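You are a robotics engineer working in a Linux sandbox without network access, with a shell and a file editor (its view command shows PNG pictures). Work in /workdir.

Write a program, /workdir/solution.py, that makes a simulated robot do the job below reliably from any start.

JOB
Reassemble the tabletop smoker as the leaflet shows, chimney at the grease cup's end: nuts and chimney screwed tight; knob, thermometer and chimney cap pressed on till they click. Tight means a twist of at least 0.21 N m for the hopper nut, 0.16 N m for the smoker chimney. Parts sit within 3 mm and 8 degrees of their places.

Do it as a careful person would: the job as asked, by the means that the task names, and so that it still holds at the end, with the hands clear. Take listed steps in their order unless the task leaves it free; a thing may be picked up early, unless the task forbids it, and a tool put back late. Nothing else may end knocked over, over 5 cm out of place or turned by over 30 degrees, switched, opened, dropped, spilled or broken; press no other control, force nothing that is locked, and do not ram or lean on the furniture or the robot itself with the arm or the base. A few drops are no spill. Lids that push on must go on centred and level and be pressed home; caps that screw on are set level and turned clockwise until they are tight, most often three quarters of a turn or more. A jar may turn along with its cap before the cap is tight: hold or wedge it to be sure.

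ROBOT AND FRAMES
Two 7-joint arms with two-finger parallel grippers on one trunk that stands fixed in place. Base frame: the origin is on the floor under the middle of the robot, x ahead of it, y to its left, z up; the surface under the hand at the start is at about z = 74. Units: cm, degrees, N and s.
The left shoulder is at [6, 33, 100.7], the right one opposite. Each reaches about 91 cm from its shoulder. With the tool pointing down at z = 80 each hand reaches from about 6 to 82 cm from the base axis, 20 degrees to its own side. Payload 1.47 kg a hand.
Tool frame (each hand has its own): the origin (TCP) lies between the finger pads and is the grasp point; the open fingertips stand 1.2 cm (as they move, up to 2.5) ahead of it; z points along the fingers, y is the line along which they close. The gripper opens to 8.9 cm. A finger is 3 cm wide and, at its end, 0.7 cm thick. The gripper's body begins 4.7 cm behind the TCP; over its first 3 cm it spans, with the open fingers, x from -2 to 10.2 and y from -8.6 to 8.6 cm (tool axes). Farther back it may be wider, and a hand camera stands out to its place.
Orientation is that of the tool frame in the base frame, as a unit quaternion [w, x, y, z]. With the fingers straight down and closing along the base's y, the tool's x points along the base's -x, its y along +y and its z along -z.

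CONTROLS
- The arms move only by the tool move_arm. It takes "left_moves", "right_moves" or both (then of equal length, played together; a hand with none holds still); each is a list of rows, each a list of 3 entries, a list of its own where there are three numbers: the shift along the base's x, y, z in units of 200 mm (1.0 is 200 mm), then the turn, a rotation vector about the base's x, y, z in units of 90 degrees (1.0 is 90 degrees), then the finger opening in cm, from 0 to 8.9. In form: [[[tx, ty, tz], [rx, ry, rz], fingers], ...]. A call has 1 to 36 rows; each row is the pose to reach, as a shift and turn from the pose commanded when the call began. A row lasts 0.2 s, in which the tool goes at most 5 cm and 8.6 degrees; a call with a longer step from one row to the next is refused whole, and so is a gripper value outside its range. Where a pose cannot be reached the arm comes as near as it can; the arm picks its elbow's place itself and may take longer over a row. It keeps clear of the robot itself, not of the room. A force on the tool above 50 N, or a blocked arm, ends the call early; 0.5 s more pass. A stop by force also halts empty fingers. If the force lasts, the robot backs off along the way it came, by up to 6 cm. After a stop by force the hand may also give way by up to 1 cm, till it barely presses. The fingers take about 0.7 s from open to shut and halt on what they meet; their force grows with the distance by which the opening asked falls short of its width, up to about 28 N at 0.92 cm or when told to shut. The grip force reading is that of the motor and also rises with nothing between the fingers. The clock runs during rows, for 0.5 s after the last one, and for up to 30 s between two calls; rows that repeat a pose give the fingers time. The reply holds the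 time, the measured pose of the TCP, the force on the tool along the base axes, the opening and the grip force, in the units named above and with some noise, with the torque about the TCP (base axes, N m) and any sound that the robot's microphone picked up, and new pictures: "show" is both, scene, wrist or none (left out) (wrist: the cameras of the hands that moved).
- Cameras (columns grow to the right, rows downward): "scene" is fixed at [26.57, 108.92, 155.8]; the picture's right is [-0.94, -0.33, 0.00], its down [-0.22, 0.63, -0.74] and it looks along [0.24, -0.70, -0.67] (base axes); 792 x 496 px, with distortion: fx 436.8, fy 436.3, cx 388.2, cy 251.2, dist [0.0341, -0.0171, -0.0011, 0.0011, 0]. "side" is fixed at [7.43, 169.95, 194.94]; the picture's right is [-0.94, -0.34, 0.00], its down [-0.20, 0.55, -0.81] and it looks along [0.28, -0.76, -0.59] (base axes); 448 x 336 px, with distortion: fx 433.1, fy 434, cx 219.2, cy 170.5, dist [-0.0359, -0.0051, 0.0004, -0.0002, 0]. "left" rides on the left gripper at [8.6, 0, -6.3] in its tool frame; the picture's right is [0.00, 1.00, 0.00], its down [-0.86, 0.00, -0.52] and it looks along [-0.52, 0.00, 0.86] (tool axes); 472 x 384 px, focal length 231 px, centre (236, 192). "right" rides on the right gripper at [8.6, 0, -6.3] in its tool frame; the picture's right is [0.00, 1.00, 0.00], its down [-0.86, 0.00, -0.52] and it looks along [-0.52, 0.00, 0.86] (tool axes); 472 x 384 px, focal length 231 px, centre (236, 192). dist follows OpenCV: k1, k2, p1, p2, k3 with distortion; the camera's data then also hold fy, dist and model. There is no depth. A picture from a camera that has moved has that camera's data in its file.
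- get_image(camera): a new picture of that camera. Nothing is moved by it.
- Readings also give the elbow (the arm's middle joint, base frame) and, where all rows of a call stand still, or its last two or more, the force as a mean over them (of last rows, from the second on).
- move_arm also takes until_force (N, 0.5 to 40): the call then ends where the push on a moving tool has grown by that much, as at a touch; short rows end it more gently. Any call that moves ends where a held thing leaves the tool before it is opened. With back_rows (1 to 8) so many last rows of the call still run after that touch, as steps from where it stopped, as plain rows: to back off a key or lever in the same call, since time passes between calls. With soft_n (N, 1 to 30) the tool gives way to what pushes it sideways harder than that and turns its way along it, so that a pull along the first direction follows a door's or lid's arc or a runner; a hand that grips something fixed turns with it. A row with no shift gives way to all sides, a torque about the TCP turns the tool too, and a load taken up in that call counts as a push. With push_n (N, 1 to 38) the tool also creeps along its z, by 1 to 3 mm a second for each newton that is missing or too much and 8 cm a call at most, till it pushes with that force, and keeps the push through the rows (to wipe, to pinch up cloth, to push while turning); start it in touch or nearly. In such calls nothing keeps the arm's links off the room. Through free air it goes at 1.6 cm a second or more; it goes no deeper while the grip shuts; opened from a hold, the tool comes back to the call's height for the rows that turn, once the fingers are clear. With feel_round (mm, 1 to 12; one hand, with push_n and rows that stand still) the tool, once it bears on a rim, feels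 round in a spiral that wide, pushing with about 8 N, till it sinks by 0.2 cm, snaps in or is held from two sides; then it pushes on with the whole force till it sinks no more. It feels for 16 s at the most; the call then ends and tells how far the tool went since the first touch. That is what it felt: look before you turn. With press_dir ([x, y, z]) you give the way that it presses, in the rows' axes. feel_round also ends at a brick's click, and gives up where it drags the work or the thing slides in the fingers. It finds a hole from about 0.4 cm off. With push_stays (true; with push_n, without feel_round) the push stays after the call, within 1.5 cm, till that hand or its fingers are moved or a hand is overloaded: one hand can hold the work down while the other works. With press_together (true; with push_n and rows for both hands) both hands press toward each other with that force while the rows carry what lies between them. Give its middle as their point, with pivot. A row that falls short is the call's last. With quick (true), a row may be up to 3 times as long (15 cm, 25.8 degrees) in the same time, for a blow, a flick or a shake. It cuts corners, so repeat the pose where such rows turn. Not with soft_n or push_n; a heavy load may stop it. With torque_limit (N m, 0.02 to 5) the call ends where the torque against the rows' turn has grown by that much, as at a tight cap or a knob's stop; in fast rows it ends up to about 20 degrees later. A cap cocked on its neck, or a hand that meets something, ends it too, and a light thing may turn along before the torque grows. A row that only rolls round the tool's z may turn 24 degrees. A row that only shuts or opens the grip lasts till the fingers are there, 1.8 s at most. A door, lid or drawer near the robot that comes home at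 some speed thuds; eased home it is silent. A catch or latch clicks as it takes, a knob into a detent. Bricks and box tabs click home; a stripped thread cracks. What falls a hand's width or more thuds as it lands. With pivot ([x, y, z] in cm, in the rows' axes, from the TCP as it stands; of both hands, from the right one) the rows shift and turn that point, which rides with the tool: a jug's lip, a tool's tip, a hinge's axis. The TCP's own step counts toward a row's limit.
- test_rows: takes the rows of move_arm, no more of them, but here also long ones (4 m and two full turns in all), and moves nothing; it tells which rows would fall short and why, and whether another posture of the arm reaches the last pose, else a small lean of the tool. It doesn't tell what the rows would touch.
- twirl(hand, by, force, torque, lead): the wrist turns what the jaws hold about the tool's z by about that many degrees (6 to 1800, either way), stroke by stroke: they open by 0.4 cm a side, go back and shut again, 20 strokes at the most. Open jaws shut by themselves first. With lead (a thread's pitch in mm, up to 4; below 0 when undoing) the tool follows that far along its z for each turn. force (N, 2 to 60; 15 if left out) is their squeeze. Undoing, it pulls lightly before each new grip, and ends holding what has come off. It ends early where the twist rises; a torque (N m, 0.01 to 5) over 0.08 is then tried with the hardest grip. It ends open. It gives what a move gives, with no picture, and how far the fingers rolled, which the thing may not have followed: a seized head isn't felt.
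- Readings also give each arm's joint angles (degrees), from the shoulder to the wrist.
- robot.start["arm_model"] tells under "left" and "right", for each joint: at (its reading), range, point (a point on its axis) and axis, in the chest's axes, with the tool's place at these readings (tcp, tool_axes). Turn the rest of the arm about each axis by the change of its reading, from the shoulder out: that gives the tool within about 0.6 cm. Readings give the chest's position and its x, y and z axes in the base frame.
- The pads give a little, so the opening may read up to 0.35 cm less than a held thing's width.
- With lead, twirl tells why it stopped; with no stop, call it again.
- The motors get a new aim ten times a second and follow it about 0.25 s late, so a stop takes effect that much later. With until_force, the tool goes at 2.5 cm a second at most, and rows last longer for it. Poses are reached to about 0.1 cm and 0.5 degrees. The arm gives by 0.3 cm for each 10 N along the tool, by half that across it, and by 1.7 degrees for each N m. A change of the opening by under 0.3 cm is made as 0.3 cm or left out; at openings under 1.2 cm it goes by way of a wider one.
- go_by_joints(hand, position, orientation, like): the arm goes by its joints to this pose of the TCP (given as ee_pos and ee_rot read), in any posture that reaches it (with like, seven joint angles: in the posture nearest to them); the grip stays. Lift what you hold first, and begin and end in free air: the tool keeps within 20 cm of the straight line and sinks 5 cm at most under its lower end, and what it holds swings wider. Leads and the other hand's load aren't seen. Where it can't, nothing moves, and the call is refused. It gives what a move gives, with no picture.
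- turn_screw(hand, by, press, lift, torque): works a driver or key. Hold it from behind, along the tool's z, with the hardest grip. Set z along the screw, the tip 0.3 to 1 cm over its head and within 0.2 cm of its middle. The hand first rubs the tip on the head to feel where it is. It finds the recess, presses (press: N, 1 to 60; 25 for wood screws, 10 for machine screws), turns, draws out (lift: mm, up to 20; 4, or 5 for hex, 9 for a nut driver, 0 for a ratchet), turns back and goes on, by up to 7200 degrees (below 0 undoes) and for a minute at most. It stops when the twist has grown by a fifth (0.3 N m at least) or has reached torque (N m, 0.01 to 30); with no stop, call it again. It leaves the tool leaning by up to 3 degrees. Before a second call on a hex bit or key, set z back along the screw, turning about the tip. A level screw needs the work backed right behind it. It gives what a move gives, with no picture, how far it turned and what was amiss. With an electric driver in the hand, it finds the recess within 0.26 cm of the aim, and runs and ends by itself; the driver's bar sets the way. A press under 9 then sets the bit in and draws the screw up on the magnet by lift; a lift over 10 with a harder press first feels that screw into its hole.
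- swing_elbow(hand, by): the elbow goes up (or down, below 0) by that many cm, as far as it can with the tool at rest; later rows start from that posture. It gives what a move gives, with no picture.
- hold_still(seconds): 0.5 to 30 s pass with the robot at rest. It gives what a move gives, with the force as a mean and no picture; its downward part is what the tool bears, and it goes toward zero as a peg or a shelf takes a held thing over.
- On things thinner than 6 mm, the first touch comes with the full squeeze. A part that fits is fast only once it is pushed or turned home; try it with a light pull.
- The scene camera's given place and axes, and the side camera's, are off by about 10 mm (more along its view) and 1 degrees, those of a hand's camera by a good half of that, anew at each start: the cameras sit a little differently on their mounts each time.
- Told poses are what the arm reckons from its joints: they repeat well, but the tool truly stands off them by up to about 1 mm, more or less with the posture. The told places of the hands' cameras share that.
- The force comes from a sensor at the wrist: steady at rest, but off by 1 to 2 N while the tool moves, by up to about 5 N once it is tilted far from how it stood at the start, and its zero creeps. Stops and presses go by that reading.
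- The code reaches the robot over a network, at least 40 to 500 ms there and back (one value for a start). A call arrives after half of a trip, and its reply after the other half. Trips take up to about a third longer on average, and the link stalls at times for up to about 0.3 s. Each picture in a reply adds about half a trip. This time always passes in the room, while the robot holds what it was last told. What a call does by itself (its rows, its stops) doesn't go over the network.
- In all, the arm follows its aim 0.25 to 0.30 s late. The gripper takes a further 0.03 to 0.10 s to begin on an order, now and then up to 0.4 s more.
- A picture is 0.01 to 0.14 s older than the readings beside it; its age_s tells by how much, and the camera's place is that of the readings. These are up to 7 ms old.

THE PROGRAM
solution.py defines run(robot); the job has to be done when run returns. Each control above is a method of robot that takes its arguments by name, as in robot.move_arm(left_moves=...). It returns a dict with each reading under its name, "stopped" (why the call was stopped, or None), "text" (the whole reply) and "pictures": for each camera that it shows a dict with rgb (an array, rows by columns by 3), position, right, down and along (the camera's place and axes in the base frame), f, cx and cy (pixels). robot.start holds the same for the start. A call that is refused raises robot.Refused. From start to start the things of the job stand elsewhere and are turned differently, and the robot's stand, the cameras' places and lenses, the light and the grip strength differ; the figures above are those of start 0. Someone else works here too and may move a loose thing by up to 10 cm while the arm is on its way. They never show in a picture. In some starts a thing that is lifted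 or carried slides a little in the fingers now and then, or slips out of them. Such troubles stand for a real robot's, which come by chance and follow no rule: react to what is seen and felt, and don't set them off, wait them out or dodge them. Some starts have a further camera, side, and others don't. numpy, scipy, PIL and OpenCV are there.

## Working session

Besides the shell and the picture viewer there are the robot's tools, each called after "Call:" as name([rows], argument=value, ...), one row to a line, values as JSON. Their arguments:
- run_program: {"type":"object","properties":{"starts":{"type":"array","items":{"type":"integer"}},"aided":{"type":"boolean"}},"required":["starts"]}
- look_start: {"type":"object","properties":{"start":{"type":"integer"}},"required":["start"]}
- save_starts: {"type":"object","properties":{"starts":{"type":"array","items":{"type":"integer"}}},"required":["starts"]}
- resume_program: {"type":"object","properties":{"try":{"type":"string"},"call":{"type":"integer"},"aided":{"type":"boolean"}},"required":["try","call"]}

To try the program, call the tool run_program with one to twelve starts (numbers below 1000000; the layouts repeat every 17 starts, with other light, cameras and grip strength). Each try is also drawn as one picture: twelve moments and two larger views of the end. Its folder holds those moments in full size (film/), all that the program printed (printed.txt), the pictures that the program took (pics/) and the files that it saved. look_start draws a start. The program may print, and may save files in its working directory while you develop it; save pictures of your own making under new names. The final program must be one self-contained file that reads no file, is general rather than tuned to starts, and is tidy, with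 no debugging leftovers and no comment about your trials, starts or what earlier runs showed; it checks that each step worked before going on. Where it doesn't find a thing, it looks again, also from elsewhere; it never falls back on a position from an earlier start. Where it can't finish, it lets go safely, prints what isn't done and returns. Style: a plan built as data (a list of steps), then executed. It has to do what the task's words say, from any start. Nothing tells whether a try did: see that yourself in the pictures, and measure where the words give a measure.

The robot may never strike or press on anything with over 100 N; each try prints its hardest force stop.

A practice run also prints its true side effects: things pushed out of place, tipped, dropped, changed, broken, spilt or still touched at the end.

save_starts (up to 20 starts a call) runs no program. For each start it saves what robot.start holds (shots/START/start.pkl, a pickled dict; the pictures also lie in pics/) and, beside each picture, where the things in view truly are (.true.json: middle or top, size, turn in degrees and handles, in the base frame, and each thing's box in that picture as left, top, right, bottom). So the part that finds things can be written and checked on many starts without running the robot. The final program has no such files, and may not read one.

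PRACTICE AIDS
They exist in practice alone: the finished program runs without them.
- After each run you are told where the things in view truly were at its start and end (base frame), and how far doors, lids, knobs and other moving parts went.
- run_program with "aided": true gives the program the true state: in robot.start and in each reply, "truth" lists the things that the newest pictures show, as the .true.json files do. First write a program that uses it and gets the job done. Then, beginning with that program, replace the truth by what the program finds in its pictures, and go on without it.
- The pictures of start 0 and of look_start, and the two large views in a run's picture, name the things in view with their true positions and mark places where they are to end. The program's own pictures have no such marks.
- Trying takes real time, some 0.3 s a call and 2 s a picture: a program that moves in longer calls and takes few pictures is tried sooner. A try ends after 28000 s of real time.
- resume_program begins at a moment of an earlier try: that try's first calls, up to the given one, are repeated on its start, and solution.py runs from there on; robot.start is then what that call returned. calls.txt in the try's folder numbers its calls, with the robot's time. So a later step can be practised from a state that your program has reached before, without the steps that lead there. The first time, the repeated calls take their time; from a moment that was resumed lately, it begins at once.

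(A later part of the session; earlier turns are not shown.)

```bash
cd /workdir; cat src/30_arm.py src/40_see.py
```

```text
# ---------------------------------------------------------------- arms

FINGERS_DOWN = np.diag([-1.0, 1.0, -1.0])
CAMERA = frame([8.6, 0, -6.3], np.array([[0, 1, 0], [-0.855, 0, -0.5185], [-0.5185, 0, 0.855]]).T)
CAMERA_PITCH = 31.2
WIDE = 8.9
WRIST_BACK, WRIST_ASIDE = 24.7, 7.6
UPPER_ARM, FOREARM = 29.7, 35.2
NEAREST, FARTHEST = 19.0, 64.3


def tool_axes(roll, tilt=0.0):
    """The camera side faces away from the bearing `roll`; with a tilt the fingers point toward that bearing."""
    return turn([0, 0, roll]) @ turn([0, -tilt, 0]) @ FINGERS_DOWN


def roll_of(tools):
    """A tool's orientation is this roll about the vertical, followed by a lean."""
    across, along = tools[..., :3, 0], tools[..., :3, 2]
    return bearing(-across - along * across[..., 2:] / (1.000001 - along[..., 2:]))


def lean_of(tool):
    axis = np.cross(-UP, tool[:3, 2])
    return unit(axis) * np.degrees(np.arctan2(length(axis), -tool[2, 2]))


class Arm:
    """One arm: knows what it reaches and turns lists of poses into rows."""

    def __init__(self, robot, side):
        self.robot, self.side = robot, side
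        self.sign = 1 if side == "left" else -1
        self.shoulder = np.array(robot.start["chest position"]) + robot.start["arm_model"][side]["point"][0]
        self.opening, self.load, self.parked, self.clicked = WIDE, None, False, False
        self.mount, self.wood = np.eye(4), None
        self.read(robot.start)

    def read(self, reply):
        def reading(name):
            return np.array(reply[f"{self.side}_{name}"], float)

        self.reply = reply
        self.pose = frame(reading("ee_pos"), Rotation.from_quat(np.roll(reading("ee_rot"), -1)).as_matrix())
        self.aim = self.pose
        self.gap, self.joints, self.elbow = float(reading("opening")), reading("joint angles"), reading("elbow")
        self.force = reading("mean force" if f"{self.side}_mean force" in reply else "wrist_force")
        self.torque = reading("wrist_torque")
        self.clicked |= "snap" in reply["text"] or "click" in reply["text"]
        near = self.middle_roll(self.pose) + self.sign * self.joints[6]
        self.roll = near + wrap(roll_of(self.pose) - near)

    def middle_roll(self, tools):
        """The roll at which the last joint is in the middle of its range; the elbow swings out across the chest."""
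        azimuth = bearing(tools[..., :3, 3] - self.shoulder)
        return azimuth + 180 + self.sign * 45 * ramp(-self.sign * azimuth, 35, 65)

    def roll_for(self, tool):
        middle = self.middle_roll(tool)
        return middle + wrap(roll_of(tool) - middle)

    def wrist(self, tools):
        return tools[..., :3, 3] - WRIST_BACK * tools[..., :3, 2]

    def spans(self, tools):
        """How far the arm is stretched at these poses, and the level distance of the wrist from the shoulder."""
        along, wrist = tools[..., :3, 2], self.wrist(tools) - self.shoulder
        inward = unit(along * (wrist * along).sum(-1, keepdims=True) - wrist)
        return np.linalg.norm(wrist + WRIST_ASIDE * inward, axis=-1), np.linalg.norm(wrist[..., :2], axis=-1)

    def forearm(self, tools):
        """Points along the forearm at these poses, with the elbow a little lower than the arm holds it."""
        stretch, share = self.spans(tools)[0][:, None, None], np.linspace(0, 0.6, 14)[:, None]
        bend = np.sqrt(np.maximum(UPPER_ARM ** 2 - ((UPPER_ARM ** 2 - FOREARM ** 2 + stretch ** 2) / (2 * stretch)) ** 2, 0))
        return self.wrist(tools)[:, None] * (1 - share) + self.shoulder * share + 0.75 * bend * ramp(share, 0.15, 0.6) * UP

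    def strain(self, tools):
        """How awkward these poses are for the arm; infinite where they are out of its reach."""
        stretch, near = self.spans(tools)
        twist = np.abs(wrap(roll_of(tools) - self.middle_roll(tools)))
        across = ramp(-self.sign * bearing(tools[..., :3, 3] - self.shoulder), 45, 70)
        cost = 2 * ramp(stretch, 58, FARTHEST) + 2 * ramp(near, 25, NEAREST) + 4 * across
        cost += (twist / 120) ** 4 + twist / 400 + 3 * ramp(twist, 148, 158)
        return np.where((stretch < FARTHEST) & (near > NEAREST) & (twist < 168) & (tools[..., 2, 2] < -0.4), cost, np.inf)

    def within_reach(self, tool):
        """The pose, moved toward or away from the shoulder as far as the arm needs it."""
        outward = heading(bearing(self.wrist(tool) - self.shoulder))
        for _ in range(4):
            stretch, near = self.spans(tool)
            tool = shifted(tool, outward * (max(NEAREST - near, 0) - max(stretch - FARTHEST, 0)))
        return tool

    def between(self, poses, step, angle):
        """Closely spaced (pose, unwrapped roll) pairs from the commanded pose through the given ones."""
        last, last_roll, path = self.aim, self.roll + wrap(roll_of(self.aim) - self.roll), []
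        for pose in poses:
            lean0, lean1, change = lean_of(last), lean_of(pose), wrap(roll_of(pose) - last_roll)
            roll = last_roll + change if abs(change) < 25 else self.roll_for(pose)
            swing = np.hypot(length(lean1 - lean0), roll - last_roll)
            count = int(max(1, np.ceil(length(pose[:3, 3] - last[:3, 3]) / step), np.ceil(swing / angle)))
            for t in np.arange(1, count + 1) / count:
                now = last_roll + t * (roll - last_roll)
                axes = turn(lean0 + t * (lean1 - lean0)) @ tool_axes(now)
                path.append((frame(last[:3, 3] + t * (pose[:3, 3] - last[:3, 3]), axes), now))
            last, last_roll = pose, roll
        return path

    def play(self, rows, **options):
        """One call with a row for each (pose, opening); tells whether the hand got to the last one."""
        moves = [[((pose[:3, 3] - self.aim[:3, 3]) / 20).tolist(), (turn_between(self.aim, pose) / 90).tolist(),
                  float(np.clip(opening, 0, WIDE))] for pose, opening in rows]
        self.parked, self.opening, last = False, moves[-1][2], rows[-1][0]
        self.read(self.robot.move_arm(**{self.side + "_moves": moves}, **options))
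        arrived = not self.reply["stopped"] and close_to(self.pose, last, 1.2, 6)
        if arrived and not options.keys() & {"push_n", "show"}:
            self.aim = last
        elif "row's line" in self.reply["text"]:
            self.aim = shifted(last, (self.pose[2, 3] - last[2, 3]) * UP)
        return arrived

    def move(self, poses, opening=None, closing=None, step=4.5, angle=7.5, rest=0, **options):
        """Go through the poses; tells whether the hand got to the last one. `closing` sets the fingers there."""
        path = self.between(poses, step, angle)
        rows = [(*place, self.opening if opening is None else opening) for place in path + path[-1:] * rest]
        if closing is not None:
            rows.append((*path[-1], closing))
        while rows:
            count = max(1, sum(np.cumprod([abs(roll - self.roll) < 175 for _, roll, _ in rows[:36]])))
            now, rows = rows[:count], rows[count:]
            if not self.play([(pose, fingers) for pose, _, fingers in now], **options):
                return False
        return True

    def stay(self, rows, opening=None, **options):
        return self.move([self.aim], opening, rest=rows - 1, **options)

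    def rise(self, height, **options):
        return self.move([shifted(self.aim, height * UP)], **options)

    def raise_elbow(self):
        """Bring an elbow that has swung aside back over the line from the shoulder to the wrist."""
        if abs((self.elbow - self.shoulder) @ heading(bearing(self.wrist(self.pose) - self.shoulder) + 90)) > 9:
            self.read(self.robot.swing_elbow(hand=self.side, by=25))

    def straighten(self):
        """Take the plainest posture for the present pose."""
        like = self.joints * [0, 1, 0, 1, 0, 1, 1]
        like[0] = -self.sign * bearing(self.wrist(self.pose) - self.shoulder)
        with contextlib.suppress(self.robot.Refused):
            self.read(self.robot.go_by_joints(hand=self.side, position=self.reply[self.side + "_ee_pos"],
                                              orientation=self.reply[self.side + "_ee_rot"], like=like.tolist()))


# ---------------------------------------------------------------- pictures

def colour_classes(tones):
    """How much each pixel looks like each colour; tones are log RGB relative to the table's wood."""
    light = (tones[..., 0] + tones[..., 1] + tones[..., 2]) / 3
    warm = (tones[..., 0] - tones[..., 2]) / 0.36
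    reddish = tones[..., 0] - tones[..., 1] - 0.11 * warm
    wood = ramp(np.abs(warm), 0.45, 0.2) * ramp(np.abs(reddish), 0.1, 0.05) * ramp(light, -0.85, -0.55)
    red, blue = ramp(reddish, 0.06, 0.16), ramp(warm, -1.6, -2.2)
    grey = ramp(warm, -0.2, -0.5) * (1 - blue) * (1 - red)
    dark = np.maximum(ramp(light, -0.25, -0.6) * (1 - red) * (1 - blue), grey * ramp(light, 0.1, -0.25))
    return np.stack([np.maximum(wood, blue), grey * ramp(light, -1.2, -0.7), dark, red,
                     ramp(warm, 0.4, 0.9) * (1 - red), blue, grey * ramp(light, -0.1, 0.15)], -1)


def sample(image, pixels, kind=cv2.INTER_LINEAR):
    """The image's values at an array of pixel positions."""
    flat = np.clip(pixels.reshape(len(pixels), -1, 2), -9, 999).astype(np.float32)
    values = cv2.remap(image, flat, None, kind, borderMode=cv2.BORDER_REPLICATE)
    return values.reshape(pixels.shape[:-1] + image.shape[2:])


class View:
    """A wrist camera's picture, with the camera's place."""

    def __init__(self, arm):
        picture = arm.reply["pictures"][arm.side]
        axes = Rotation.from_matrix(np.array([picture[k] for k in ("right", "down", "along")]).T).as_matrix()
        self.arm, self.tool, self.gap, self.rgb = arm, arm.pose, arm.gap, picture["rgb"]
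        self.told = frame(picture["position"], axes)
        self.focal, self.centre = picture["f"], np.array([picture["cx"], picture["cy"]]) - 0.5
        self.update()

    def update(self):
        """Apply the arm's present idea of the camera's mount."""
        self.pose = self.told @ self.arm.mount
        self.eye, self.back = self.pose[:3, 3], inverse(self.pose)
        self.clear = np.zeros(self.rgb.shape[:2], np.uint8)
        self.clear[3:-3, 3:-3] = 1
        for _, rings in hand(self.gap, 0.12):
            corners = self.pixels(carry(self.tool, rings.reshape(-1, 3)))
            cv2.fillConvexPoly(self.clear, cv2.convexHull(np.clip(corners, -3000, 3000).astype(np.int32)), 0)

    def pixels(self, points):
        local = carry(self.back, points)
        return local[..., :2] / np.maximum(local[..., 2:], 0.5) * self.focal + self.centre

    def shows(self, points, blockers=()):
        """Which points are in the picture, behind neither the fingers nor one of the (solid, pose) blockers."""
        seen = sample(self.clear, self.pixels(points), cv2.INTER_NEAREST) > 0
        rays = unit(points - self.eye)
        for solid, pose in blockers if seen.any() else ():
            middle = carry(pose, solid.middle) - self.eye
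            near = seen & (middle @ middle - (rays @ middle) ** 2 < solid.bound ** 2)
            if near.any():
                back = inverse(pose)
                seen[near] = ~solid.hides(carry(back, self.eye), carry(back, points[near]))
        return seen

    def traces(self, points, along):
        """Where points on an outline lie in the picture, and the outline's direction there."""
        pixels = self.pixels(points)
        return pixels, unit(self.pixels(points + 0.05 * along) - pixels)

    def tones(self):
        return cv2.LUT(self.rgb, np.log(np.arange(256.0) + 4).astype(np.float32)) - self.arm.wood

    def flat(self, image, corner, cell, size):
        """The image drawn onto a level grid with rows along x and columns along y."""
        lens = np.array([[self.focal, 0, self.centre[0]], [0, self.focal, self.centre[1]], [0, 0, 1]])
        grid = np.array([[0, cell, corner[0]], [cell, 0, corner[1]], [0, 0, corner[2]], [0, 0, 1]])
        flags = cv2.INTER_LINEAR | cv2.WARP_INVERSE_MAP
        return cv2.warpPerspective(image, lens @ self.back[:3] @ grid, size[::-1], flags=flags)


def wood_tone(views):
    """Log RGB of the table's wood as one camera sees it."""
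    tones = np.concatenate([np.log(cv2.blur(view.rgb, (3, 3))[view.clear > 0][::11] + 4.0) for view in views])
    hues, middle = tones[:, [0, 2]] - tones[:, 1:2], np.array([0.11, -0.25])
    for width in (0.12, 0.08, 0.05):
        wooden = (np.linalg.norm(hues - middle, axis=1) < width) & (tones[:, 1] > np.percentile(tones[:, 1], 35))
        middle = np.median(hues[wooden], 0)
    return (np.median(tones[wooden, 1]) + np.array([middle[0], 0, middle[1]])).astype(np.float32)


def mount_from_features(views):
    """The camera's offset on its mount that makes the rays to matched features meet."""
    finder, rays, marks, pairs = cv2.SIFT_create(contrastThreshold=0.015), [], [], []
    for view in views:
        grey = (255 * (cv2.cvtColor(view.rgb, cv2.COLOR_RGB2GRAY) / 255) ** 0.7).astype(np.uint8)
        spots, found = finder.detectAndCompute(grey, cv2.erode(view.clear, np.ones((15, 15))))
        spots = (np.array([spot.pt for spot in spots]).reshape(-1, 2) - 0.25 - view.centre) / view.focal
        rays.append(np.c_[spots, np.ones(len(spots))])
        marks.append(np.sqrt(found / found.sum(1, keepdims=True)) if len(spots) > 2 else None)
    for i, j in itertools.combinations([k for k, found in enumerate(marks) if found is not None], 2):
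        distance = np.sqrt(np.maximum(2 - 2 * marks[i] @ marks[j].T, 0))
        best, ranked = distance.argmin(1), np.sort(distance, 1)
        good = (ranked[:, 0] < 0.75 * ranked[:, 1]) & (distance.argmin(0)[best] == np.arange(len(best)))
        pairs += [(i, j, rays[i][k], rays[j][best[k]]) for k in np.flatnonzero(good)]
    first, second, rays_a, rays_b = map(np.array, zip(*pairs))
    told = np.array([view.told for view in views])

    def meeting(change):
        poses = told @ nudged(np.eye(4), change)
        a, b, base = poses[first, :3, :3], poses[second, :3, :3], poses[second, :3, 3] - poses[first, :3, 3]
        ray_a, ray_b = np.einsum("nij,nj->ni", a, rays_a), np.einsum("nij,nj->ni", b, rays_b)
        line_a = np.einsum("nji,nj->ni", a, np.cross(base, ray_b))
        line_b = np.einsum("nji,nj->ni", b, np.cross(base, ray_a))
        miss = (rays_a * line_a).sum(1) / np.linalg.norm(np.c_[line_a[:, :2], line_b[:, :2]], axis=1)
        normal = np.cross(ray_a, ray_b)
        depth = (np.cross(base, ray_b) * normal).sum(1) / (normal * normal).sum(1)
        return miss * views[0].focal, poses[first, 2, 3] + depth * ray_a[:, 2], depth

    change = np.zeros(6)
    miss, height, depth = meeting(change)
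    sound = (np.abs(miss) < 16) & (depth > 5) & (np.abs(height - TABLE - 12) < 18)
    for scale in (4, 2, 1, 0.5):
        change = least_squares(lambda c: np.r_[meeting(c)[0][sound], 0.7 * c], change, loss="cauchy", f_scale=scale).x
    return nudged(np.eye(4), change)


# ---------------------------------------------------------------- fitting a solid to edges

def outline_in(view, solid, pose, blockers):
    """The points of a solid's outline that a picture shows, and the outline's direction there."""
    if view.shows(carry(pose, solid.probes)).any():
        spacing = length(carry(pose, solid.middle) - view.eye) / 130 * max(1, solid.radius / 5) ** 0.7
        points, along = solid.outline_points(carry(inverse(pose), view.eye), spacing)
        if len(points):
            seen = view.shows(carry(pose, points), blockers)
            return carry(pose, points[seen]), along[seen] @ pose[:3, :3].T
    return np.zeros((0, 3)), np.zeros((0, 3))


def pad_edges(view):
    """Points on the edges of the finger pads that stand out against the table, and the edges' direction."""
    corner = np.array([-1.5, view.gap / 2 + 0.025, fingertip(view.gap) - 0.05])
    along = np.repeat([[1, 0, 0], [0, 0, -1]], 12, 0)
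    points = corner + along * np.tile(np.linspace(0.4, 2.6, 12), 2)[:, None]
    return carry(view.tool, np.r_[points, points * [1, -1, 1]]), np.r_[along, along] @ view.tool[:3, :3].T


def edge_profiles(view, points, along, origin, reach):
    """For points on an outline: the contrast across it in half pixels, and the pixels per shift and turn."""
    steps = np.arange(-reach - 1, reach + 1.01, 0.5)
    if not len(points):
        return np.zeros((0, len(steps) - 2)), np.zeros((0, 6))
    pixels, tangent = view.traces(points, along)
    normal = tangent[:, ::-1] * [-1, 1]
    strips = pixels[:, None, None] + steps[:, None, None] * normal[:, None, None]
    strips = strips + np.array([[-1], [0], [1]]) * tangent[:, None, None]
    profile = (sample(view.rgb, strips, cv2.INTER_CUBIC) / np.float32(255)).mean(2) ** 0.8
    profile += 1.5 * (profile - profile.mean(2, keepdims=True))
    rates = np.stack([((view.pixels(points + 0.01 * axis) - pixels) * normal).sum(1) / 0.01 for axis in np.eye(3)], 1)
    return (np.linalg.norm(profile[:, 2:] - profile[:, :-2], axis=2),
            np.c_[rates, np.radians(np.cross(points - origin, rates))])


def solid_profiles(views, solid, pose, reach, blockers):
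    each = [edge_profiles(view, *outline_in(view, solid, pose, blockers), pose[:3, 3], reach) for view in views]
    return tuple(map(np.concatenate, zip(*each)))


def nearest_edges(contrast, rates):
    """For each profile: the pixels to the likeliest edge and its weight; the rates pass through."""
    before, middle, after = contrast[:, :-2], contrast[:, 1:-1], contrast[:, 2:]
    reach = (middle.shape[1] + 1) / 4
    steps = np.arange(middle.shape[1]) / 2 - reach + 0.5
    appeal = np.sqrt(middle) * (middle >= after) * (middle > before) * np.exp(-0.5 * (steps / (0.6 * reach)) ** 2)
    best = np.arange(len(rates)), appeal.argmax(1)
    before, middle, after = before[best], middle[best], after[best]
    misses = steps[best[1]] + 0.25 * (before - after) / np.minimum(before - 2 * middle + after, -1e-6)
    weights = (appeal[best] > 0) * middle ** 2 / (middle ** 2 + 0.05 ** 2)
    return misses * (weights > 0), weights, rates


def lock_on(solid, pose, views, freedom, blockers, reach):
    """Of many trial steps, in units of the expected spread, the one that puts the outline on the most contrast."""
    contrast, rates = solid_profiles(views, solid, pose, reach, blockers)
    best = np.zeros(freedom.shape[1])
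    if len(rates) < 10:
        return best
    contrast, rates = thinned(350, contrast / (contrast + 0.1), (2 * rates @ freedom).astype(np.float32))
    contrast[:, [0, -1]] = contrast.mean()
    starts = np.arange(len(rates)) * contrast.shape[1]
    dice = np.random.default_rng(0).standard_normal((1500, len(best))).astype(np.float32)

    def worth(trials):
        places = np.clip(trials.astype(np.float32) @ rates.T + (2 * reach + 1.5), 0, contrast.shape[1] - 1)
        return contrast.ravel()[places.astype(np.int32) + starts].mean(1) - 0.003 * (trials ** 2).sum(1)

    trials = dice
    for width in (0.3, 0.1):
        leaders = trials[np.argsort(worth(trials))[-8:]]
        trials = np.r_[leaders, (leaders + width * dice[:400].reshape(50, 8, -1)).reshape(400, -1)]
    return trials[worth(trials).argmax()].astype(float)


def robust_step(rates, misses, weights, reach, so_far):
    """Least squares that discounts stray edges; the unknowns are in units of their expected spread."""
    step = np.zeros(rates.shape[1])
    for _ in range(5):
        trust = weights / (1 + ((misses - rates @ step) / (0.3 * reach)) ** 2) / reach ** 2
        step = np.linalg.solve(rates.T @ (rates * trust[:, None]) + np.eye(len(step)), rates.T @ (trust * misses) - so_far)
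    return step


def spread(shift=(0, 0, 0), turns=(0, 0, 0), axes=np.eye(3), lever=(0, 0, 0)):
    """The expected shifts and turns of a pose, as columns; the lever leads from the turns' pivot to its origin."""
    sizes, modes = np.r_[shift, turns], np.kron(np.eye(2), axes)
    modes[:3, 3:] = np.radians(np.cross(axes.T, lever)).T
    return (modes * sizes)[:, sizes > 0]


def snap(solid, pose, views, freedom, blockers, so_far):
    """From a first step on, draw the solid's outline to the nearest edges; gives the share that has one, and the pose."""
    pose = nudged(pose, freedom @ so_far)
    for reach in (3, 2, 1.5):
        misses, weights, rates = nearest_edges(*solid_profiles(views, solid, pose, reach, blockers))
        step = robust_step(rates @ freedom, misses, weights, reach, so_far)
        pose, so_far = nudged(pose, freedom @ step), so_far + step
    left = misses - rates @ freedom @ step
    return float((weights * np.exp(-0.5 * (left / 0.6) ** 2)).sum() / (len(left) + 8)), pose


def fit(solid, pose, views, freedom, blockers=(), search=14):
    """The pose that lays the solid's outline on the pictures' edges, and the share of the outline that has an edge."""
    firsts = [np.zeros(freedom.shape[1])] + ([lock_on(solid, pose, views, freedom, blockers, search)] if search else [])
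    return max((snap(solid, pose, views, freedom, blockers, first) for first in firsts), key=score_of)[::-1]


# ---------------------------------------------------------------- searching the table

RANKS = 40


class Chart:
    """Several pictures merged into plans of the table at any height: colours and the direction of edges."""

    def __init__(self, views, low, high, cell):
        self.low, self.cell, self.layers, self.views = np.array(low, float), cell, {}, views
        self.size = tuple(int(n) for n in np.ceil((np.array(high) - low) / cell))
        self.free = np.ones(self.size, bool)

    def layer(self, height):
        if height not in self.layers:
            total, weight = np.zeros(self.size + (9,), np.float32), np.full(self.size, 0.05, np.float32)
            for view in self.views:
                above = view.eye[2] - height
                centre = (view.eye[:2] - self.low) / self.cell
                low = np.clip(centre - 1.3 * above / self.cell, 0, self.size).astype(int)
                high = np.clip(centre + 1.3 * above / self.cell, 0, self.size).astype(int)
                if min(high - low) < 3:
                    continue
                grid = [*(self.low + low * self.cell), height], self.cell, tuple((high - low).tolist())
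                tones = view.flat(cv2.GaussianBlur(view.tones(), (0, 0), 0.4 * self.cell * view.focal / above), *grid)
                x, y = (np.arange(low[k], high[k], dtype=np.float32) - np.float32(centre[k]) for k in (0, 1))
                steep = 1 / (1 + (x[:, None] ** 2 + y ** 2) * np.float32(self.cell / above) ** 2) ** 3
                steep *= cv2.erode(view.flat(view.clear, *grid), np.ones((3, 3)))
                dx, dy = (cv2.Sobel(tones, cv2.CV_32F, k, 1 - k, scale=0.25) for k in (0, 1))
                xx, yy, xy = (np.einsum("ijk,ijk->ij", a, b) for a, b in ((dx, dx), (dy, dy), (dx, dy)))
                edges = np.stack([xx - yy, 2 * xy], -1) / (xx + yy + 0.06)[..., None]
                part = slice(low[0], high[0]), slice(low[1], high[1])
                total[part] += steep[..., None] * np.concatenate([colour_classes(tones), edges], -1)
                weight[part] += steep
            total /= weight[..., None]
            total[~self.free] = 0.6 * np.eye(9)[WOOD]
            self.layers[height] = (total * 127).astype(np.int8).transpose(2, 0, 1).copy()
        return self.layers[height]

    def tally(self, points, channels, factors):
        """For each cell the weighted sum of the layers at these points, taken from that cell."""
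        total = np.zeros(self.size, np.float32)
        rows, columns = self.size
        for (x, y, z), channel, factor in zip(points, channels, factors):
            i, j = int(round(x / self.cell)), int(round(y / self.cell))
            if abs(i) < rows and abs(j) < columns:
                layer = self.layer(TABLE + round((z - TABLE) / (2.5 * self.cell)) * 2.5 * self.cell)[channel]
                total[max(-i, 0):rows - i, max(-j, 0):columns - j] += (
                    np.float32(factor / 127) * layer[max(i, 0):rows + i, max(j, 0):columns + j])
        return total

    def places(self):
        return self.low + self.cell * np.stack(np.indices(self.size), -1)

    def inside(self, polygon):
        """Which cells lie in a polygon."""
        corners = np.round((np.asarray(polygon)[:, :2] - self.low) / self.cell)[:, ::-1].astype(np.int32)
        return cv2.fillPoly(np.zeros(self.size, np.uint8), [corners], 1) > 0

    def candidates(self, solid, rest, period, where):
        """The likeliest (score, pose) pairs, in the given cells, of a solid that rests in the given way."""
        (edges, along), (skin, colours), ground = plan_marks(solid, rest)
        extent, found = np.linalg.norm(edges[:, :2], axis=1).max(), []
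        apart = np.ones((5 + 2 * int(min(extent, 5) / 3 / self.cell),) * 2)
        headings = np.arange(0, period, np.degrees(1.6 * self.cell / extent)) if period else [0]
        for sector in np.array_split(headings, 6 if period == 360 else 1):
            best, yaws = np.full(self.size, -9, np.float32), np.zeros(self.size)
            for yaw in sector:
                pose = at(0, 0, TABLE, yaw)
                twice = np.radians(2 * yaw) + 2 * np.arctan2(along[:, 1], along[:, 0])
                score = 0.25 + self.tally(carry(pose, np.r_[edges, edges]), np.repeat([7, 8], len(edges)),
                                          -np.r_[np.cos(twice), np.sin(twice)] / len(edges))
                score *= 0.1 + self.tally(carry(pose, skin), colours, np.full(len(skin), 1 / len(skin)))
                score *= 0.4 + self.tally(carry(pose, ground), [WOOD] * len(ground), np.full(len(ground), 1 / len(ground)))
                yaws[score > best], best = yaw, np.maximum(best, score)
            peaks = np.argwhere(where & (best == cv2.dilate(best * where, apart)))
            for i, j in peaks[np.argsort(-best[tuple(peaks.T)])[:RANKS]]:
                found.append((float(best[i, j]), at(*(self.low + self.cell * np.array([i, j])), TABLE, yaws[i, j]) @ rest))
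        return sorted(found, key=score_of, reverse=True)[:RANKS]


def score_of(guess):
    return guess[0]


def thinned(count, *arrays):
    keep = np.unique((np.arange(count) * 0.618034 % 1 * len(arrays[0])).astype(int))
    return [array[keep] for array in arrays]


def footprint(solid, pose):
    return cv2.convexHull(carry(pose, solid.vertices)[:, :2].astype(np.float32))[:, 0]


def plan_marks(solid, rest):
    """What a solid at rest shows from above: points on its edges, on its skin and on the table around it."""
    eye = carry(inverse(rest), 400 * UP)
    edges, along = solid.outline_points(eye, solid.radius / 25)
    skin, colours = solid.surface_points(300)
    seen = ~solid.hides(eye, skin, 0.02)
    rim = footprint(solid, rest) @ np.eye(2, 3)
    ground = np.concatenate([np.linspace(a, b, 1 + int(length(b - a) / 0.4), False) for a, b in zip(rim, np.roll(rim, 1, 0))])
    low, seen = edges[:, 2] < 14, seen & (skin[:, 2] < 14)
    return (thinned(70, carry(rest, edges[low]), along[low] @ rest[:3, :3].T), thinned(24, carry(rest, skin[seen]), colours[seen]),
            thinned(20, ground + unit(ground - ground.mean(0)) * (0.8 + solid.radius / 15))[0])


def colour_match(solid, pose, views, blockers=()):
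    """How well the pictures show the solid's colours at this pose."""
    skin, colours = solid.surface_points(120)
    matches = [np.zeros(3)]
    for view in views:
        seen = view.shows(carry(pose, skin), blockers) & ~solid.hides(carry(inverse(pose), view.eye), skin, 0.02)
        if seen.any():
            tones = np.log(sample(view.rgb, view.pixels(carry(pose, skin[seen]))) + 4.0) - view.arm.wood
            classes = colour_classes(tones)
            classes[:, STEEL] = np.maximum(classes[:, STEEL], 0.5 * classes[:, [WOOD, DARK]].max(1))
            matches.append(classes[np.arange(len(tones)), colours[seen]])
    return float(np.concatenate(matches).mean())


def best_views(views, solid, pose, count, blockers=(), least=0.4):
    """The pictures that show most of a solid, from near by and from above."""
    points = carry(pose, solid.probes)
    worth = [view.shows(points, blockers).mean() * (view.eye[2] - pose[2, 3]) / length(view.eye - pose[:3, 3]) ** 2
             for view in views]
    return [views[k] for k in np.argsort(worth)[::-1][:count] if worth[k] > least * max(worth)]


def camera_rates(view, pose, rates):
    """From the pixels per shift and turn of a solid: those per shift and turn of the camera, in its own axes."""
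    turning = rates[:, 3:] + np.radians(np.cross(pose[:3, 3] - view.eye, rates[:, :3]))
    return -np.c_[rates[:, :3] @ view.pose[:3, :3], turning @ view.pose[:3, :3]]
```

```bash
cd /workdir; cat src/50_scene.py
```

```text
# ---------------------------------------------------------------- what lies where

WORKSPACE = (10, -85), (125, 95)
SEARCH_ORDER = (["smoker", "hood"],
                ["pan", "grate", "grate", "hopper", "cover", "guard", "baffle", "cradle", "stand"],
                ["leaflet"],
                ["nut", "nut", "motor", "fan", "knob", "cup", "pot", "plate", "cap", "thermometer", "chimney"],
                ["auger"])
FIXTURES = ("leaflet", "cradle", "stand")
ROOMY = ("guard", "cover", "baffle", "pan", "grate")
Guess = namedtuple("Guess", "score pose kind askew")


class Thing:
    def __init__(self, kind, pose):
        self.kind, self.solid, self.pose = kind, SOLIDS[kind], pose
        self.lost = self.fallen = self.askew = self.seated = self.slid = False
        self.shunned, self.views, self.bound_for, self.seatings = [], [], None, 0
        # While it is held: the arm, the kind of pinch, the tool's pose in the plain frame, the thing's own pose in
        # that frame, and how it appeared in the tool's frame when it was gripped.
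        self.holder = self.pinch = self.grip = self.spin = self.seen = None

    @property
    def hold(self):
        """The held thing's pose in the tool's frame."""
        return inverse(self.grip) @ self.spin

    @property
    def middle(self):
        return carry(self.pose, self.solid.middle)

    @property
    def plain_pose(self):
        """The pose without the spin about a round thing's axis, which makes no difference to a grip."""
        if self.kind == "auger":
            side = unit(np.cross(UP, self.pose[:3, 0]))
            return frame(self.pose[:3, 3], np.array([self.pose[:3, 0], side, np.cross(self.pose[:3, 0], side)]).T)
        if self.kind in ROUND:
            axis = self.pose[:3, 2]
            side = unit(np.cross(UP, axis) if 15 < tilt_of(self.pose) < 165 else np.cross(axis, [1, 0, 0]))
            return frame(self.pose[:3, 3], np.array([np.cross(side, axis), side, axis]).T)
        return self.pose

    @property
    def centred(self):
        """Whether it lies in the middle of its seat, for those parts whose seat leaves them room."""
        return self.kind not in ROOMY or length((self.pose - self.bound_for)[:2, 3]) < 0.13 + 0.07 * self.seatings

    def covers(self, point):
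        return cv2.pointPolygonTest(footprint(self.solid, self.pose), tuple(map(float, point[:2])), False) > 0


def resting_freedom(kind, pose, scale=1.0, askew=False):
    """How a thing at rest may differ from a pose; the auger may lean on its cradle and slip along its thread."""
    solid = SOLIDS[kind]
    shift, lever = scale * min(0.2 + solid.radius / 25, 0.7), pose[:3, 3] - carry(pose, solid.middle)
    angle = min(np.degrees(shift / solid.radius), 6)
    if kind == "auger":
        return np.c_[spread([shift] * 3, (0, 5 * scale, 3 * scale), turn([0, 0, yaw_of(pose)])),
                     np.kron([1, 200], pose[:3, 0]) * shift]
    if askew:
        return spread([shift] * 3, [1.3 * angle] * 3, lever=lever)
    return spread((shift, shift, 0), (0, 0, angle), lever=lever)


def between_ends(pose, views, blockers):
    """The auger's pose, screwed along its thread to where the pictures show the ends of its shaft."""
    shifts, window = np.arange(-3, 3, 0.02), np.r_[np.linspace(0.2, 1, 30), np.linspace(-1, -0.2, 30)]
    steps = np.zeros(len(shifts))
    for view, k in itertools.product(views, SIGNS):
        end, axis = carry(pose, [4.93 * k, 0, 0]), pose[:3, 0]
        sight = end - view.eye
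        points = end - 0.3 * np.sign(k * axis @ sight) * unit(sight - axis * (axis @ sight)) + shifts[:, None] * axis
        steel = colour_classes(sample(view.tones(), view.pixels(points)))[:, STEEL]
        seen = np.convolve(view.shows(points, blockers), np.ones(len(window)), "same") == len(window)
        steps += k * seen * np.convolve(steel, window[::-1], "same")
    return nudged(pose, np.kron([1, 200], pose[:3, 0]) * shifts[(steps - 0.5 * np.abs(shifts)).argmax()])


def pin_match(pose, views, blockers):
    """How well the pictures show the chimney's pin, which tells its ends apart."""
    pin, matches = np.linspace(7, 8.3, 8)[:, None] * UP, [np.zeros(2)]
    for view in views:
        hidden = SOLIDS["chimney"].hides(carry(inverse(pose), view.eye), pin, 0.7)
        steel = colour_classes(sample(view.tones(), view.pixels(carry(pose, pin))))[:, STEEL]
        matches.append(steel[view.shows(carry(pose, pin), blockers) & ~hidden])
    return np.concatenate(matches).mean()


def square_fan(pose, before):
    """A fan on its face looks the same in four ways; gives the one that is nearest to how it was before."""
    turns = [frame(2.78 * UP, turn([0, a, 0]) @ turn([0, 0, b])) @ at(z=-2.78) for a in range(0, 360, 90) for b in (0, 180)]
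    corners = SOLIDS["fan"].vertices
    return min((pose @ way for way in turns), key=lambda way: length((carry(way, corners) - carry(before, corners))[corners[:, 2] < 1, :2]))


class Relief:
    """The heights of things on a grid, as they are and widened by three margins."""
    CELL = 0.25
    EXACT, CLOSE, NEAR, FAR = range(4)

    def __init__(self, placed):
        self.size = (np.subtract(*WORKSPACE[::-1]) / self.CELL).astype(int)
        heights = np.full(self.size.prod(), TABLE, np.float32)
        for solid, pose in placed:
            points = carry(pose, solid.dust)
            points = points[np.argsort(points[:, 2])]
            cells = self.cells(points)
            heights[cells] = np.maximum(heights[cells], points[:, 2])
        discs = [cv2.getStructuringElement(cv2.MORPH_ELLIPSE, (n, n)) for n in (1, 5, 11, 23)]
        self.maps = [cv2.dilate(heights.reshape(self.size), disc).ravel() for disc in discs]

    def cells(self, points):
        i, j = (np.clip((points[..., k] - WORKSPACE[0][k]) / self.CELL, 0, self.size[k] - 1).astype(np.int32) for k in (0, 1))
        return i * self.size[1] + j

    def depths(self, tools, body):
        """For each margin and each pose, how deep the body's points lie under the heights."""
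        result = [np.zeros((4, 0))]
        for k in range(0, len(tools), 200):
            some = tools[k:k + 200].astype(np.float32)
            points = body @ some[:, :3, :3].transpose(0, 2, 1) + some[:, None, :3, 3]
            cells = self.cells(points)
            result.append([(heights[cells] - points[..., 2]).max(1) for heights in self.maps])
        return np.concatenate(result, 1)

    def forearm_depth(self, arm, tools):
        points = arm.forearm(tools)
        return (self.maps[self.FAR][self.cells(points)] + 6.5 - points[..., 2]).max(1)


def merit(guess):
    """A guess's score, less what its freedom to tilt or an unusual posture may have gained it by chance."""
    return guess.score - 0.04 * guess.askew - 0.02 * (guess.kind not in ("auger", "chimney") and tilt_of(guess.pose) > 30)


def likeness(kind, pose, views, blockers):
    """How far the colours in the pictures, and the pin of a lying chimney, bear out a pose."""
    pin = 0.7 + 0.45 * pin_match(pose, views, blockers) if kind == "chimney" and tilt_of(pose) > 60 else 1
    return float(pin * (0.3 + 0.7 * colour_match(SOLIDS[kind], pose, views, blockers)))


def polished(guess, judge):
    """Start the fit again from poses round about, for as long as that makes it better."""
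    for _ in range(4 if guess.score < 0.6 else 0):
        steps = resting_freedom(guess.kind, guess.pose, 1, guess.askew).T
        best = max((judge(nudged(guess.pose, k * step), guess.askew) for step in steps for k in (3, -3)), key=score_of)
        if best.score < guess.score + 0.02:
            break
        guess = best
    return guess


def chart_cell(kind):
    radius = SOLIDS[kind].radius
    return 0.3 if radius < 5.5 else 0.5 if radius < 12 else 0.9


def proposals(chart, kind, rests):
    """Poses at which a thing may rest on a chart's free cells: a list for each rank, from the likeliest down."""
    ranks = [[] for _ in range(RANKS)]
    for pattern, (rest, period) in itertools.product(PATTERNS[kind], rests):
        found = chart.candidates(pattern, rest, period, chart.free)
        for poses, (score, pose) in zip(ranks, found):
            ways = [pose, pose @ ALIKE[kind]] if kind in ALIKE and (period == 360 or kind == "auger") else [pose]
            poses += ways * (score > 0.4 * found[0][0])
    return ranks


class Hunt:
    """The search for a thing that has fallen or been moved. Only edges that no other thing accounts for speak for it."""

    def __init__(self, scene, thing, views):
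        self.scene, self.thing, self.views, self.blockers = scene, thing, views, scene.blockers(thing)
        self.relief, self.known = Relief(self.blockers), {}

    def is_new(self, view, pixels, tangents):
        """Which of these stretches of an outline do not run along another thing's."""
        if view not in self.known:
            each = [outline_in(view, other.solid, other.pose, self.scene.blockers(self.thing, other))
                    for other in self.scene.standing(self.thing)]
            self.known[view] = view.traces(*map(np.concatenate, zip(*each)))
        places, along = self.known[view]
        offsets = pixels[:, None] - places
        beside, ahead = (np.abs((offsets * way).sum(2)) for way in (along[:, ::-1] * [-1, 1], along))
        return ~((beside < 2) & (ahead < 4.5) & (np.abs(tangents @ along.T) > 0.9)).any(1)

    def evidence(self, pose, views):
        """How much of the thing's outline the pictures show at this pose, and how much of it they should."""
        solid, found, sought = self.thing.solid, 0.0, 0.15
        for view in views:
            points, along = outline_in(view, solid, pose, self.blockers)
            if len(points) > 4:
                misses, weights, _ = nearest_edges(*edge_profiles(view, points, along, pose[:3, 3], 1.5))
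                pixels, tangents = view.traces(points, along)
                _, spots, crowds = np.unique(np.round(pixels / 2.5) @ [1, 999], return_inverse=True, return_counts=True)
                girth = cv2.arcLength(cv2.convexHull(view.pixels(carry(pose, solid.vertices)).astype(np.float32)), True) / 2.5
                shares = self.is_new(view, pixels, tangents) / crowds[spots] / girth
                worth = 25 / length(view.eye - carry(pose, solid.middle))
                found += worth * shares @ (weights * np.exp(-0.5 * (misses / 0.7) ** 2))
                sought += worth * (shares.sum() + 0.15)
        return np.array([found, sought])

    def weigh(self, guess):
        """The guess, scored by all pictures that show it and by whether a thing can lie so."""
        solid, pose = self.thing.solid, guess.pose
        views = best_views(self.views, solid, pose, 6, self.blockers, 0.05)
        found, sought = self.evidence(pose, views)
        points = carry(pose, solid.dust[::5])
        above, clear = (points[:, 2] - self.relief.maps[k][self.relief.cells(points)] for k in (Relief.EXACT, Relief.CLOSE))
        sound = (1 - 0.6 * ramp((above < -0.5).mean(), 0.1, 0.35)) * (1 - 0.6 * ramp(clear.min(), 0.3, 1.5))
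        twins = [other for other in self.scene.standing(self.thing) if other.kind == guess.kind]
        sound *= all(length(carry(pose, solid.middle) - twin.middle) > 1.2 for twin in twins)
        return guess._replace(score=float(found / sought * sound * likeness(guess.kind, pose, views, self.blockers)))

    def judge(self, pose, askew=False):
        return self.weigh(self.scene.judge(self.thing.kind, pose, self.views, self.thing, askew))

    def right_way(self, guess):
        """The guess, or its like turned end for end where that is the better."""
        if guess.kind not in ALIKE:
            return guess
        turned = self.judge(guess.pose @ ALIKE[guess.kind], guess.askew)
        return turned if merit(turned) > merit(self.weigh(guess)) else guess

    def on_top(self, rests, low, high):
        """Poses at which the thing may have come to lie on or against other things."""
        thing, chart = self.thing, Chart(self.views, low, high, chart_cell(self.thing.kind))
        heights = self.relief.maps[Relief.CLOSE if thing.solid.radius < 3.5 else Relief.NEAR]
        support = heights[self.relief.cells(chart.places())] - TABLE
        steps, counts = np.unique(np.round(support / 0.7), return_counts=True)
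        found = []
        for step in steps[np.argsort(-counts)[:9]]:
            where = (np.round(support / 0.7) == step) & chart.inside(self.scene.table)
            for rest, period in rests if where.any() else ():
                found += chart.candidates(thing.solid, at(z=np.median(support[where])) @ rest, period, where)[:3]
        return [pose for _, pose in sorted(found, key=score_of)[-24:]] + [thing.bound_for] * (thing.bound_for is not None)

    def tumbled(self):
        """Poses in which the thing may have settled on whatever lies under its last place."""
        thing, dice, count = self.thing, np.random.default_rng(0), 300
        body = (np.r_[thing.solid.surface_points(300)[0], thinned(200, thing.solid.vertices)[0]] - thing.solid.probes.mean(0)).T

        def heights(turns, places):
            points = (turns.as_matrix() @ body).transpose(0, 2, 1)
            return (self.relief.maps[Relief.CLOSE][self.relief.cells(points[..., :2] + places[:, None])] - points[..., 2]).max(1)

        turns = Rotation.from_rotvec(dice.laplace(0, 0.25, (count, 3))) * Rotation.from_matrix(thing.pose[:3, :3])
        places = thing.middle[:2] + dice.laplace(0, 3.5, (count, 2))
        for size in np.geomspace(0.2, 0.015, 60):
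            tips, shifts = dice.normal(0, (size, size, 0), (count, 3)), dice.normal(0, 5 * size, (count, 2))
            gain = heights(turns, places) - heights(Rotation.from_rotvec(tips) * turns, places + shifts)
            downhill = (gain > 0.4 * np.linalg.norm(shifts, axis=1))[:, None]
            turns, places = Rotation.from_rotvec(tips * downhill) * turns, places + shifts * downhill
        poses = [frame([*place, z], axes) @ frame(-thing.solid.probes.mean(0))
                 for place, z, axes in zip(places, heights(turns, places), turns.as_matrix())]
        views = best_views(self.views, thing.solid, thing.pose, 4, (), 0.15)
        return sorted(poses, key=lambda pose: colour_match(thing.solid, pose, views, self.blockers))[-24:]

    def best_of(self, poses, askew):
        guesses = sorted((self.judge(pose, askew) for pose in poses), key=merit, reverse=True)
        return [self.right_way(polished(self.right_way(guess), self.judge)) for guess in guesses[:4] if guess.score > 0.5 * guesses[0].score]

    def within(self, low, high):
        """The best guess within these bounds."""
        kind = self.thing.kind
        rests, chart = RESTS[kind] + FALLEN.get(kind, []), self.scene.free_chart(self.views, low, high, chart_cell(kind), self.thing)
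        found = [Guess(0.0, self.thing.pose, kind, False)] + self.best_of(sum(proposals(chart, kind, rests)[:18], []), False)
        if max(map(merit, found)) < 0.47:
            found += self.best_of(self.on_top(rests, low, high) + [guess.pose for guess in found[1:]], True)
        if max(map(merit, found)) < 0.42 and self.thing.solid.radius > 4.5:
            found += self.best_of(self.tumbled(), True)
        return max(found, key=merit)


class Scene:
    def __init__(self):
        self.things, self.table, self.level = [], None, TABLE

    def all(self, kind):
        return [thing for thing in self.things if thing.kind == kind]

    def standing(self, *but):
        return [thing for thing in self.things if thing not in but and not thing.holder and not thing.lost]

    def blockers(self, *but):
        return [(thing.solid, thing.pose) for thing in self.standing(*but)]

    def airspace(self):
        """The relief over which the hands travel; a lost thing may lie on top of anything."""
        headroom = max((np.ptp(thing.solid.vertices[:, 2]) + 1 for thing in self.things if thing.lost), default=0)
        relief = Relief(self.blockers())
        relief.maps = [heights + np.float32(headroom) for heights in relief.maps]
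        return relief

    def find_table(self, views):
        chart = Chart(views, *WORKSPACE, 0.5)
        wood = (chart.layer(TABLE)[WOOD] - chart.layer(TABLE)[BLUE] > 90).astype(np.uint8)
        wood = cv2.morphologyEx(wood, cv2.MORPH_OPEN, np.ones((5, 5)))
        _, labels, sizes, _ = cv2.connectedComponentsWithStats(wood)
        cells = np.argwhere((sizes[:, cv2.CC_STAT_AREA] > 150)[labels] & (wood > 0))
        self.table = cv2.boxPoints(cv2.minAreaRect((chart.low + chart.cell * cells).astype(np.float32)))

    def judge(self, kind, pose, views, but=None, askew=False):
        """Fit a thing near a pose, and tell how convincing that is."""
        solid, blockers = SOLIDS[kind], self.blockers(but)
        views = best_views(views, solid, pose, 3, blockers, 0.15 if askew else 0.4)
        if not views:
            return Guess(0.0, pose, kind, askew)
        for _ in range(2 if askew or kind in ("auger", "leaflet") else 1):
            pose, edges = fit(solid, pose, views, resting_freedom(kind, pose, 1, askew), blockers)
        return Guess(edges * likeness(kind, pose, views, blockers), pose, kind, askew)

    def free_chart(self, views, low, high, cell, but=None):
        """A chart in which only the cells on the table that no thing stands on are free."""
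        chart = Chart(views, low, high, cell)
        chart.free = cv2.dilate(chart.inside(self.table).astype(np.uint8), np.ones((3, 3))) > 0
        for thing in self.standing(but):
            if thing.kind != "cradle":
                chart.free &= ~chart.inside(footprint(thing.solid, thing.pose))
        return chart

    def search(self, kinds, views, low, high, but=None):
        """Look for things of these kinds where no other thing is; gives the best explanation, thing by thing."""
        charts, guesses = {cell: self.free_chart(views, low, high, cell, but) for cell in set(map(chart_cell, kinds))}, []
        for kind in sorted(set(kinds)):
            ranks = proposals(charts[chart_cell(kind)], kind, RESTS[kind])
            for count, poses in enumerate(ranks):
                if count < 10 or sum(guess.kind == kind and guess.score > 0.4 for guess in guesses) < kinds.count(kind):
                    guesses += [self.judge(kind, pose, views, but) for pose in poses]
        wanted, result = list(kinds), []
        taken = [thing for thing in self.standing(but) if thing.kind not in ("cradle", "stand")]
        for guess in sorted(guesses, key=score_of, reverse=True):
            thing = Thing(guess.kind, guess.pose)
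            if guess.kind in wanted and guess.score > 0.15 and not any(t.covers(thing.middle) or thing.covers(t.middle) for t in taken):
                wanted.remove(guess.kind)
                taken.append(thing)
                result.append(polished(guess, lambda pose, askew: self.judge(thing.kind, pose, views, but)))
        return result

    def in_seat(self, thing, views):
        """How convincingly the pictures show a part in the seat that it was bound for."""
        guess = self.judge(thing.kind, thing.bound_for, views, thing)
        found, wanted = (Thing(thing.kind, pose).plain_pose for pose in (guess.pose, thing.bound_for))
        LOG.note("CHECK", thing.kind, "%.2f" % guess.score, (found[:3, 3] - wanted[:3, 3]).round(2), turn_between(wanted, found).round(1))
        return guess._replace(score=guess.score * close_to(found, wanted, 0.45 if thing.kind != "auger" else 1.0, 6))

    def find_again(self, thing, views, low, high, least):
        """Look for a thing within these bounds; tells whether it was seen with at least this merit."""
        hunt = Hunt(self, thing, views)
        in_seat = thing.bound_for is not None and self.in_seat(thing, views)
        best = hunt.within(low, high)
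        LOG.note("FIND", thing.kind, round(best.score, 2), carry(best.pose, thing.solid.middle).round(1), round(tilt_of(best.pose)), best.askew)
        if in_seat and in_seat.score > 0.38 and hunt.weigh(in_seat).score > 0.85 * merit(best):
            best = in_seat
        elif merit(best) < least:
            return False
        thing.pose = square_fan(best.pose, thing.pose) if thing.kind == "fan" and tilt_of(best.pose) > 45 else best.pose
        thing.seated = best is in_seat and thing.centred
        thing.askew, thing.lost, thing.fallen, thing.views = best.askew, False, True, views
        return True

    def review(self, views, point, radius):
        """Look for the loose parts round a point that are no longer seen in their places."""
        for thing in self.standing():
            loose = not thing.seated and thing.kind not in FIXTURES + ("smoker",)
            if loose and length(thing.middle - point) < radius + thing.solid.radius:
                if self.judge(thing.kind, thing.pose, views, thing, thing.askew).score < 0.25:
                    reach = 8 + thing.solid.radius
                    self.find_again(thing, views, thing.middle[:2] - reach, thing.middle[:2] + reach, 0.4)

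    def refine(self, thing, views):
        """Fit a thing anew in pictures from close by; tells whether it is there."""
        kind, blockers, bounds = thing.kind, self.blockers(thing), (thing.middle[:2] - 9, thing.middle[:2] + 9)
        if thing.fallen:
            hunt = Hunt(self, thing, views)
            guess = polished(hunt.judge(thing.pose, thing.askew), hunt.judge)
            if merit(guess) < 0.47:
                guess = max(guess, hunt.within(*bounds), key=merit)
            if thing.views and close_to(Thing(kind, guess.pose).plain_pose, thing.plain_pose, 0.4, 8):
                hunt = Hunt(self, thing, views + best_views(thing.views, thing.solid, thing.pose, 3, blockers, 0.15))
            guess = hunt.right_way(guess)
            thing.askew = guess.askew
        else:
            guess = polished(self.judge(kind, thing.pose, views, thing, thing.askew),
                             lambda pose, askew: self.judge(kind, pose, views, thing, askew))
            others = self.search([kind], views, *bounds, thing) if thing.solid.radius < 5.5 and not thing.askew else []
            if kind == "chimney" and tilt_of(thing.pose) > 60:
                others.append(self.judge(kind, guess.pose @ ALIKE[kind], views, thing))
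            guess = max([guess] + [other._replace(score=other.score - 0.06) for other in others], key=score_of)
        if thing.solid.radius > 10 and close_to(guess.pose, thing.pose, 0.35, 1.5):
            views = views + best_views(thing.views, thing.solid, thing.pose, 3, blockers)
        freedom = np.c_[resting_freedom(kind, guess.pose, 0.5, thing.askew), spread((0, 0, 0.04))]
        pose, _ = fit(thing.solid, guess.pose, views, freedom, blockers, 0)
        if kind == "auger" and not thing.askew:
            pose = between_ends(pose, views, blockers)
        LOG.note("REFINE", kind, "score %.2f" % guess.score, "moved", (pose[:3, 3] - thing.pose[:3, 3]).round(2), "at", carry(pose, thing.solid.middle).round(2), "tilt %.0f" % tilt_of(pose))
        if guess.score > 0.3:
            thing.pose = square_fan(pose, thing.pose) if kind == "fan" and tilt_of(pose) > 45 else pose
        return guess.score > 0.3

    def refit_host(self, host, views, blockers):
        """Correct the pose of a part's host by what these pictures show of it."""
        pose, edges = fit(host.solid, host.pose, views, spread((0.12, 0.12, 0.02), (0, 0, 0.3)), blockers, 6)
        LOG.note("HOST", host.kind, "edges %.2f" % edges, (pose - host.pose)[:3, 3].round(2))
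        if edges > 0.38:
            host.pose = pose

    def survey(self, views):
        """Find all things afresh; tells whether the smoker and every part were seen well."""
        self.find_table(views)
        self.things, doubts = [], 0
        for kinds in SEARCH_ORDER:
            low, high = self.table.min(0) - 6, self.table.max(0) + 6
            if kinds == ["leaflet"]:
                low[0] = max([low[0]] + [smoker.pose[0, 3] for smoker in self.all("smoker")])
            found = self.search(kinds, views, low, high)
            LOG.note("FOUND", [(g.kind, round(g.score, 2)) for g in found])
            self.things += [Thing(guess.kind, guess.pose) for guess in found]
            doubts += sum(kind not in FIXTURES for kind in kinds)
            doubts -= sum(guess.kind not in FIXTURES and guess.score > 0.29 for guess in found)
        return not doubts

    def blind_spot(self, views, low, high, tried):
        """The place on the table, within the bounds, that the pictures show worst."""
        chart, relief = Chart([], low, high, 3.0), Relief(self.blockers())
        places = chart.places().reshape(-1, 2)
        points = np.c_[places, relief.maps[Relief.EXACT][relief.cells(places)] + 0.5]
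        shown = np.zeros(len(points))
        for view in views:
            shown += view.shows(points, self.blockers()) * unit(view.eye - points)[:, 2] ** 4
        for point in tried:
            shown += ramp(np.linalg.norm(points - point, axis=1), 12, 4)
        need = np.exp(-2 * shown).reshape(chart.size) * chart.inside(self.table) * (points[:, 2] < TABLE + 22).reshape(chart.size)
        return points[cv2.GaussianBlur(need, (0, 0), 1.7, borderType=cv2.BORDER_CONSTANT).argmax()]

    def adjust(self, views, arms):
        """Refine the cameras' mounts and the poses of all things together."""
        things = [thing for thing in self.things if thing.kind not in FIXTURES + ("auger",)]
        so_far = np.zeros(13 + 3 * len(things))
        for reach in (4, 3, 2, 1.5, 1.2):
            rows = []
            for view, (k, thing) in itertools.product(views, enumerate(things + [None])):
                if thing:
                    pose, found = thing.pose, solid_profiles([view], thing.solid, thing.pose, reach, self.blockers(thing))
                else:
                    pose, found = view.tool, edge_profiles(view, *pad_edges(view), view.tool[:3, 3], reach)
                misses, weights, rates = nearest_edges(*found)
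                whole, first = np.zeros((len(misses), len(so_far)), np.float32), 6 * arms.index(view.arm)
                whole[:, first:first + 6] = camera_rates(view, pose, rates)
                if thing:
                    whole[:, [13 + 3 * k, 14 + 3 * k, 12, 15 + 3 * k]] = rates[:, [0, 1, 2, 5]]
                rows.append((whole, misses, weights))
            step = robust_step(*map(np.concatenate, zip(*rows)), reach, so_far)
            so_far += step
            for k, arm in enumerate(arms):
                arm.mount = arm.mount @ nudged(np.eye(4), step[6 * k:6 * k + 6])
            for thing, (x, y, yaw) in zip(things, step[13:].reshape(-1, 3)):
                thing.pose = nudged(thing.pose, np.array([x, y, step[12], 0, 0, yaw]))
            self.level += step[12]
            for view in views:
                view.update()
```

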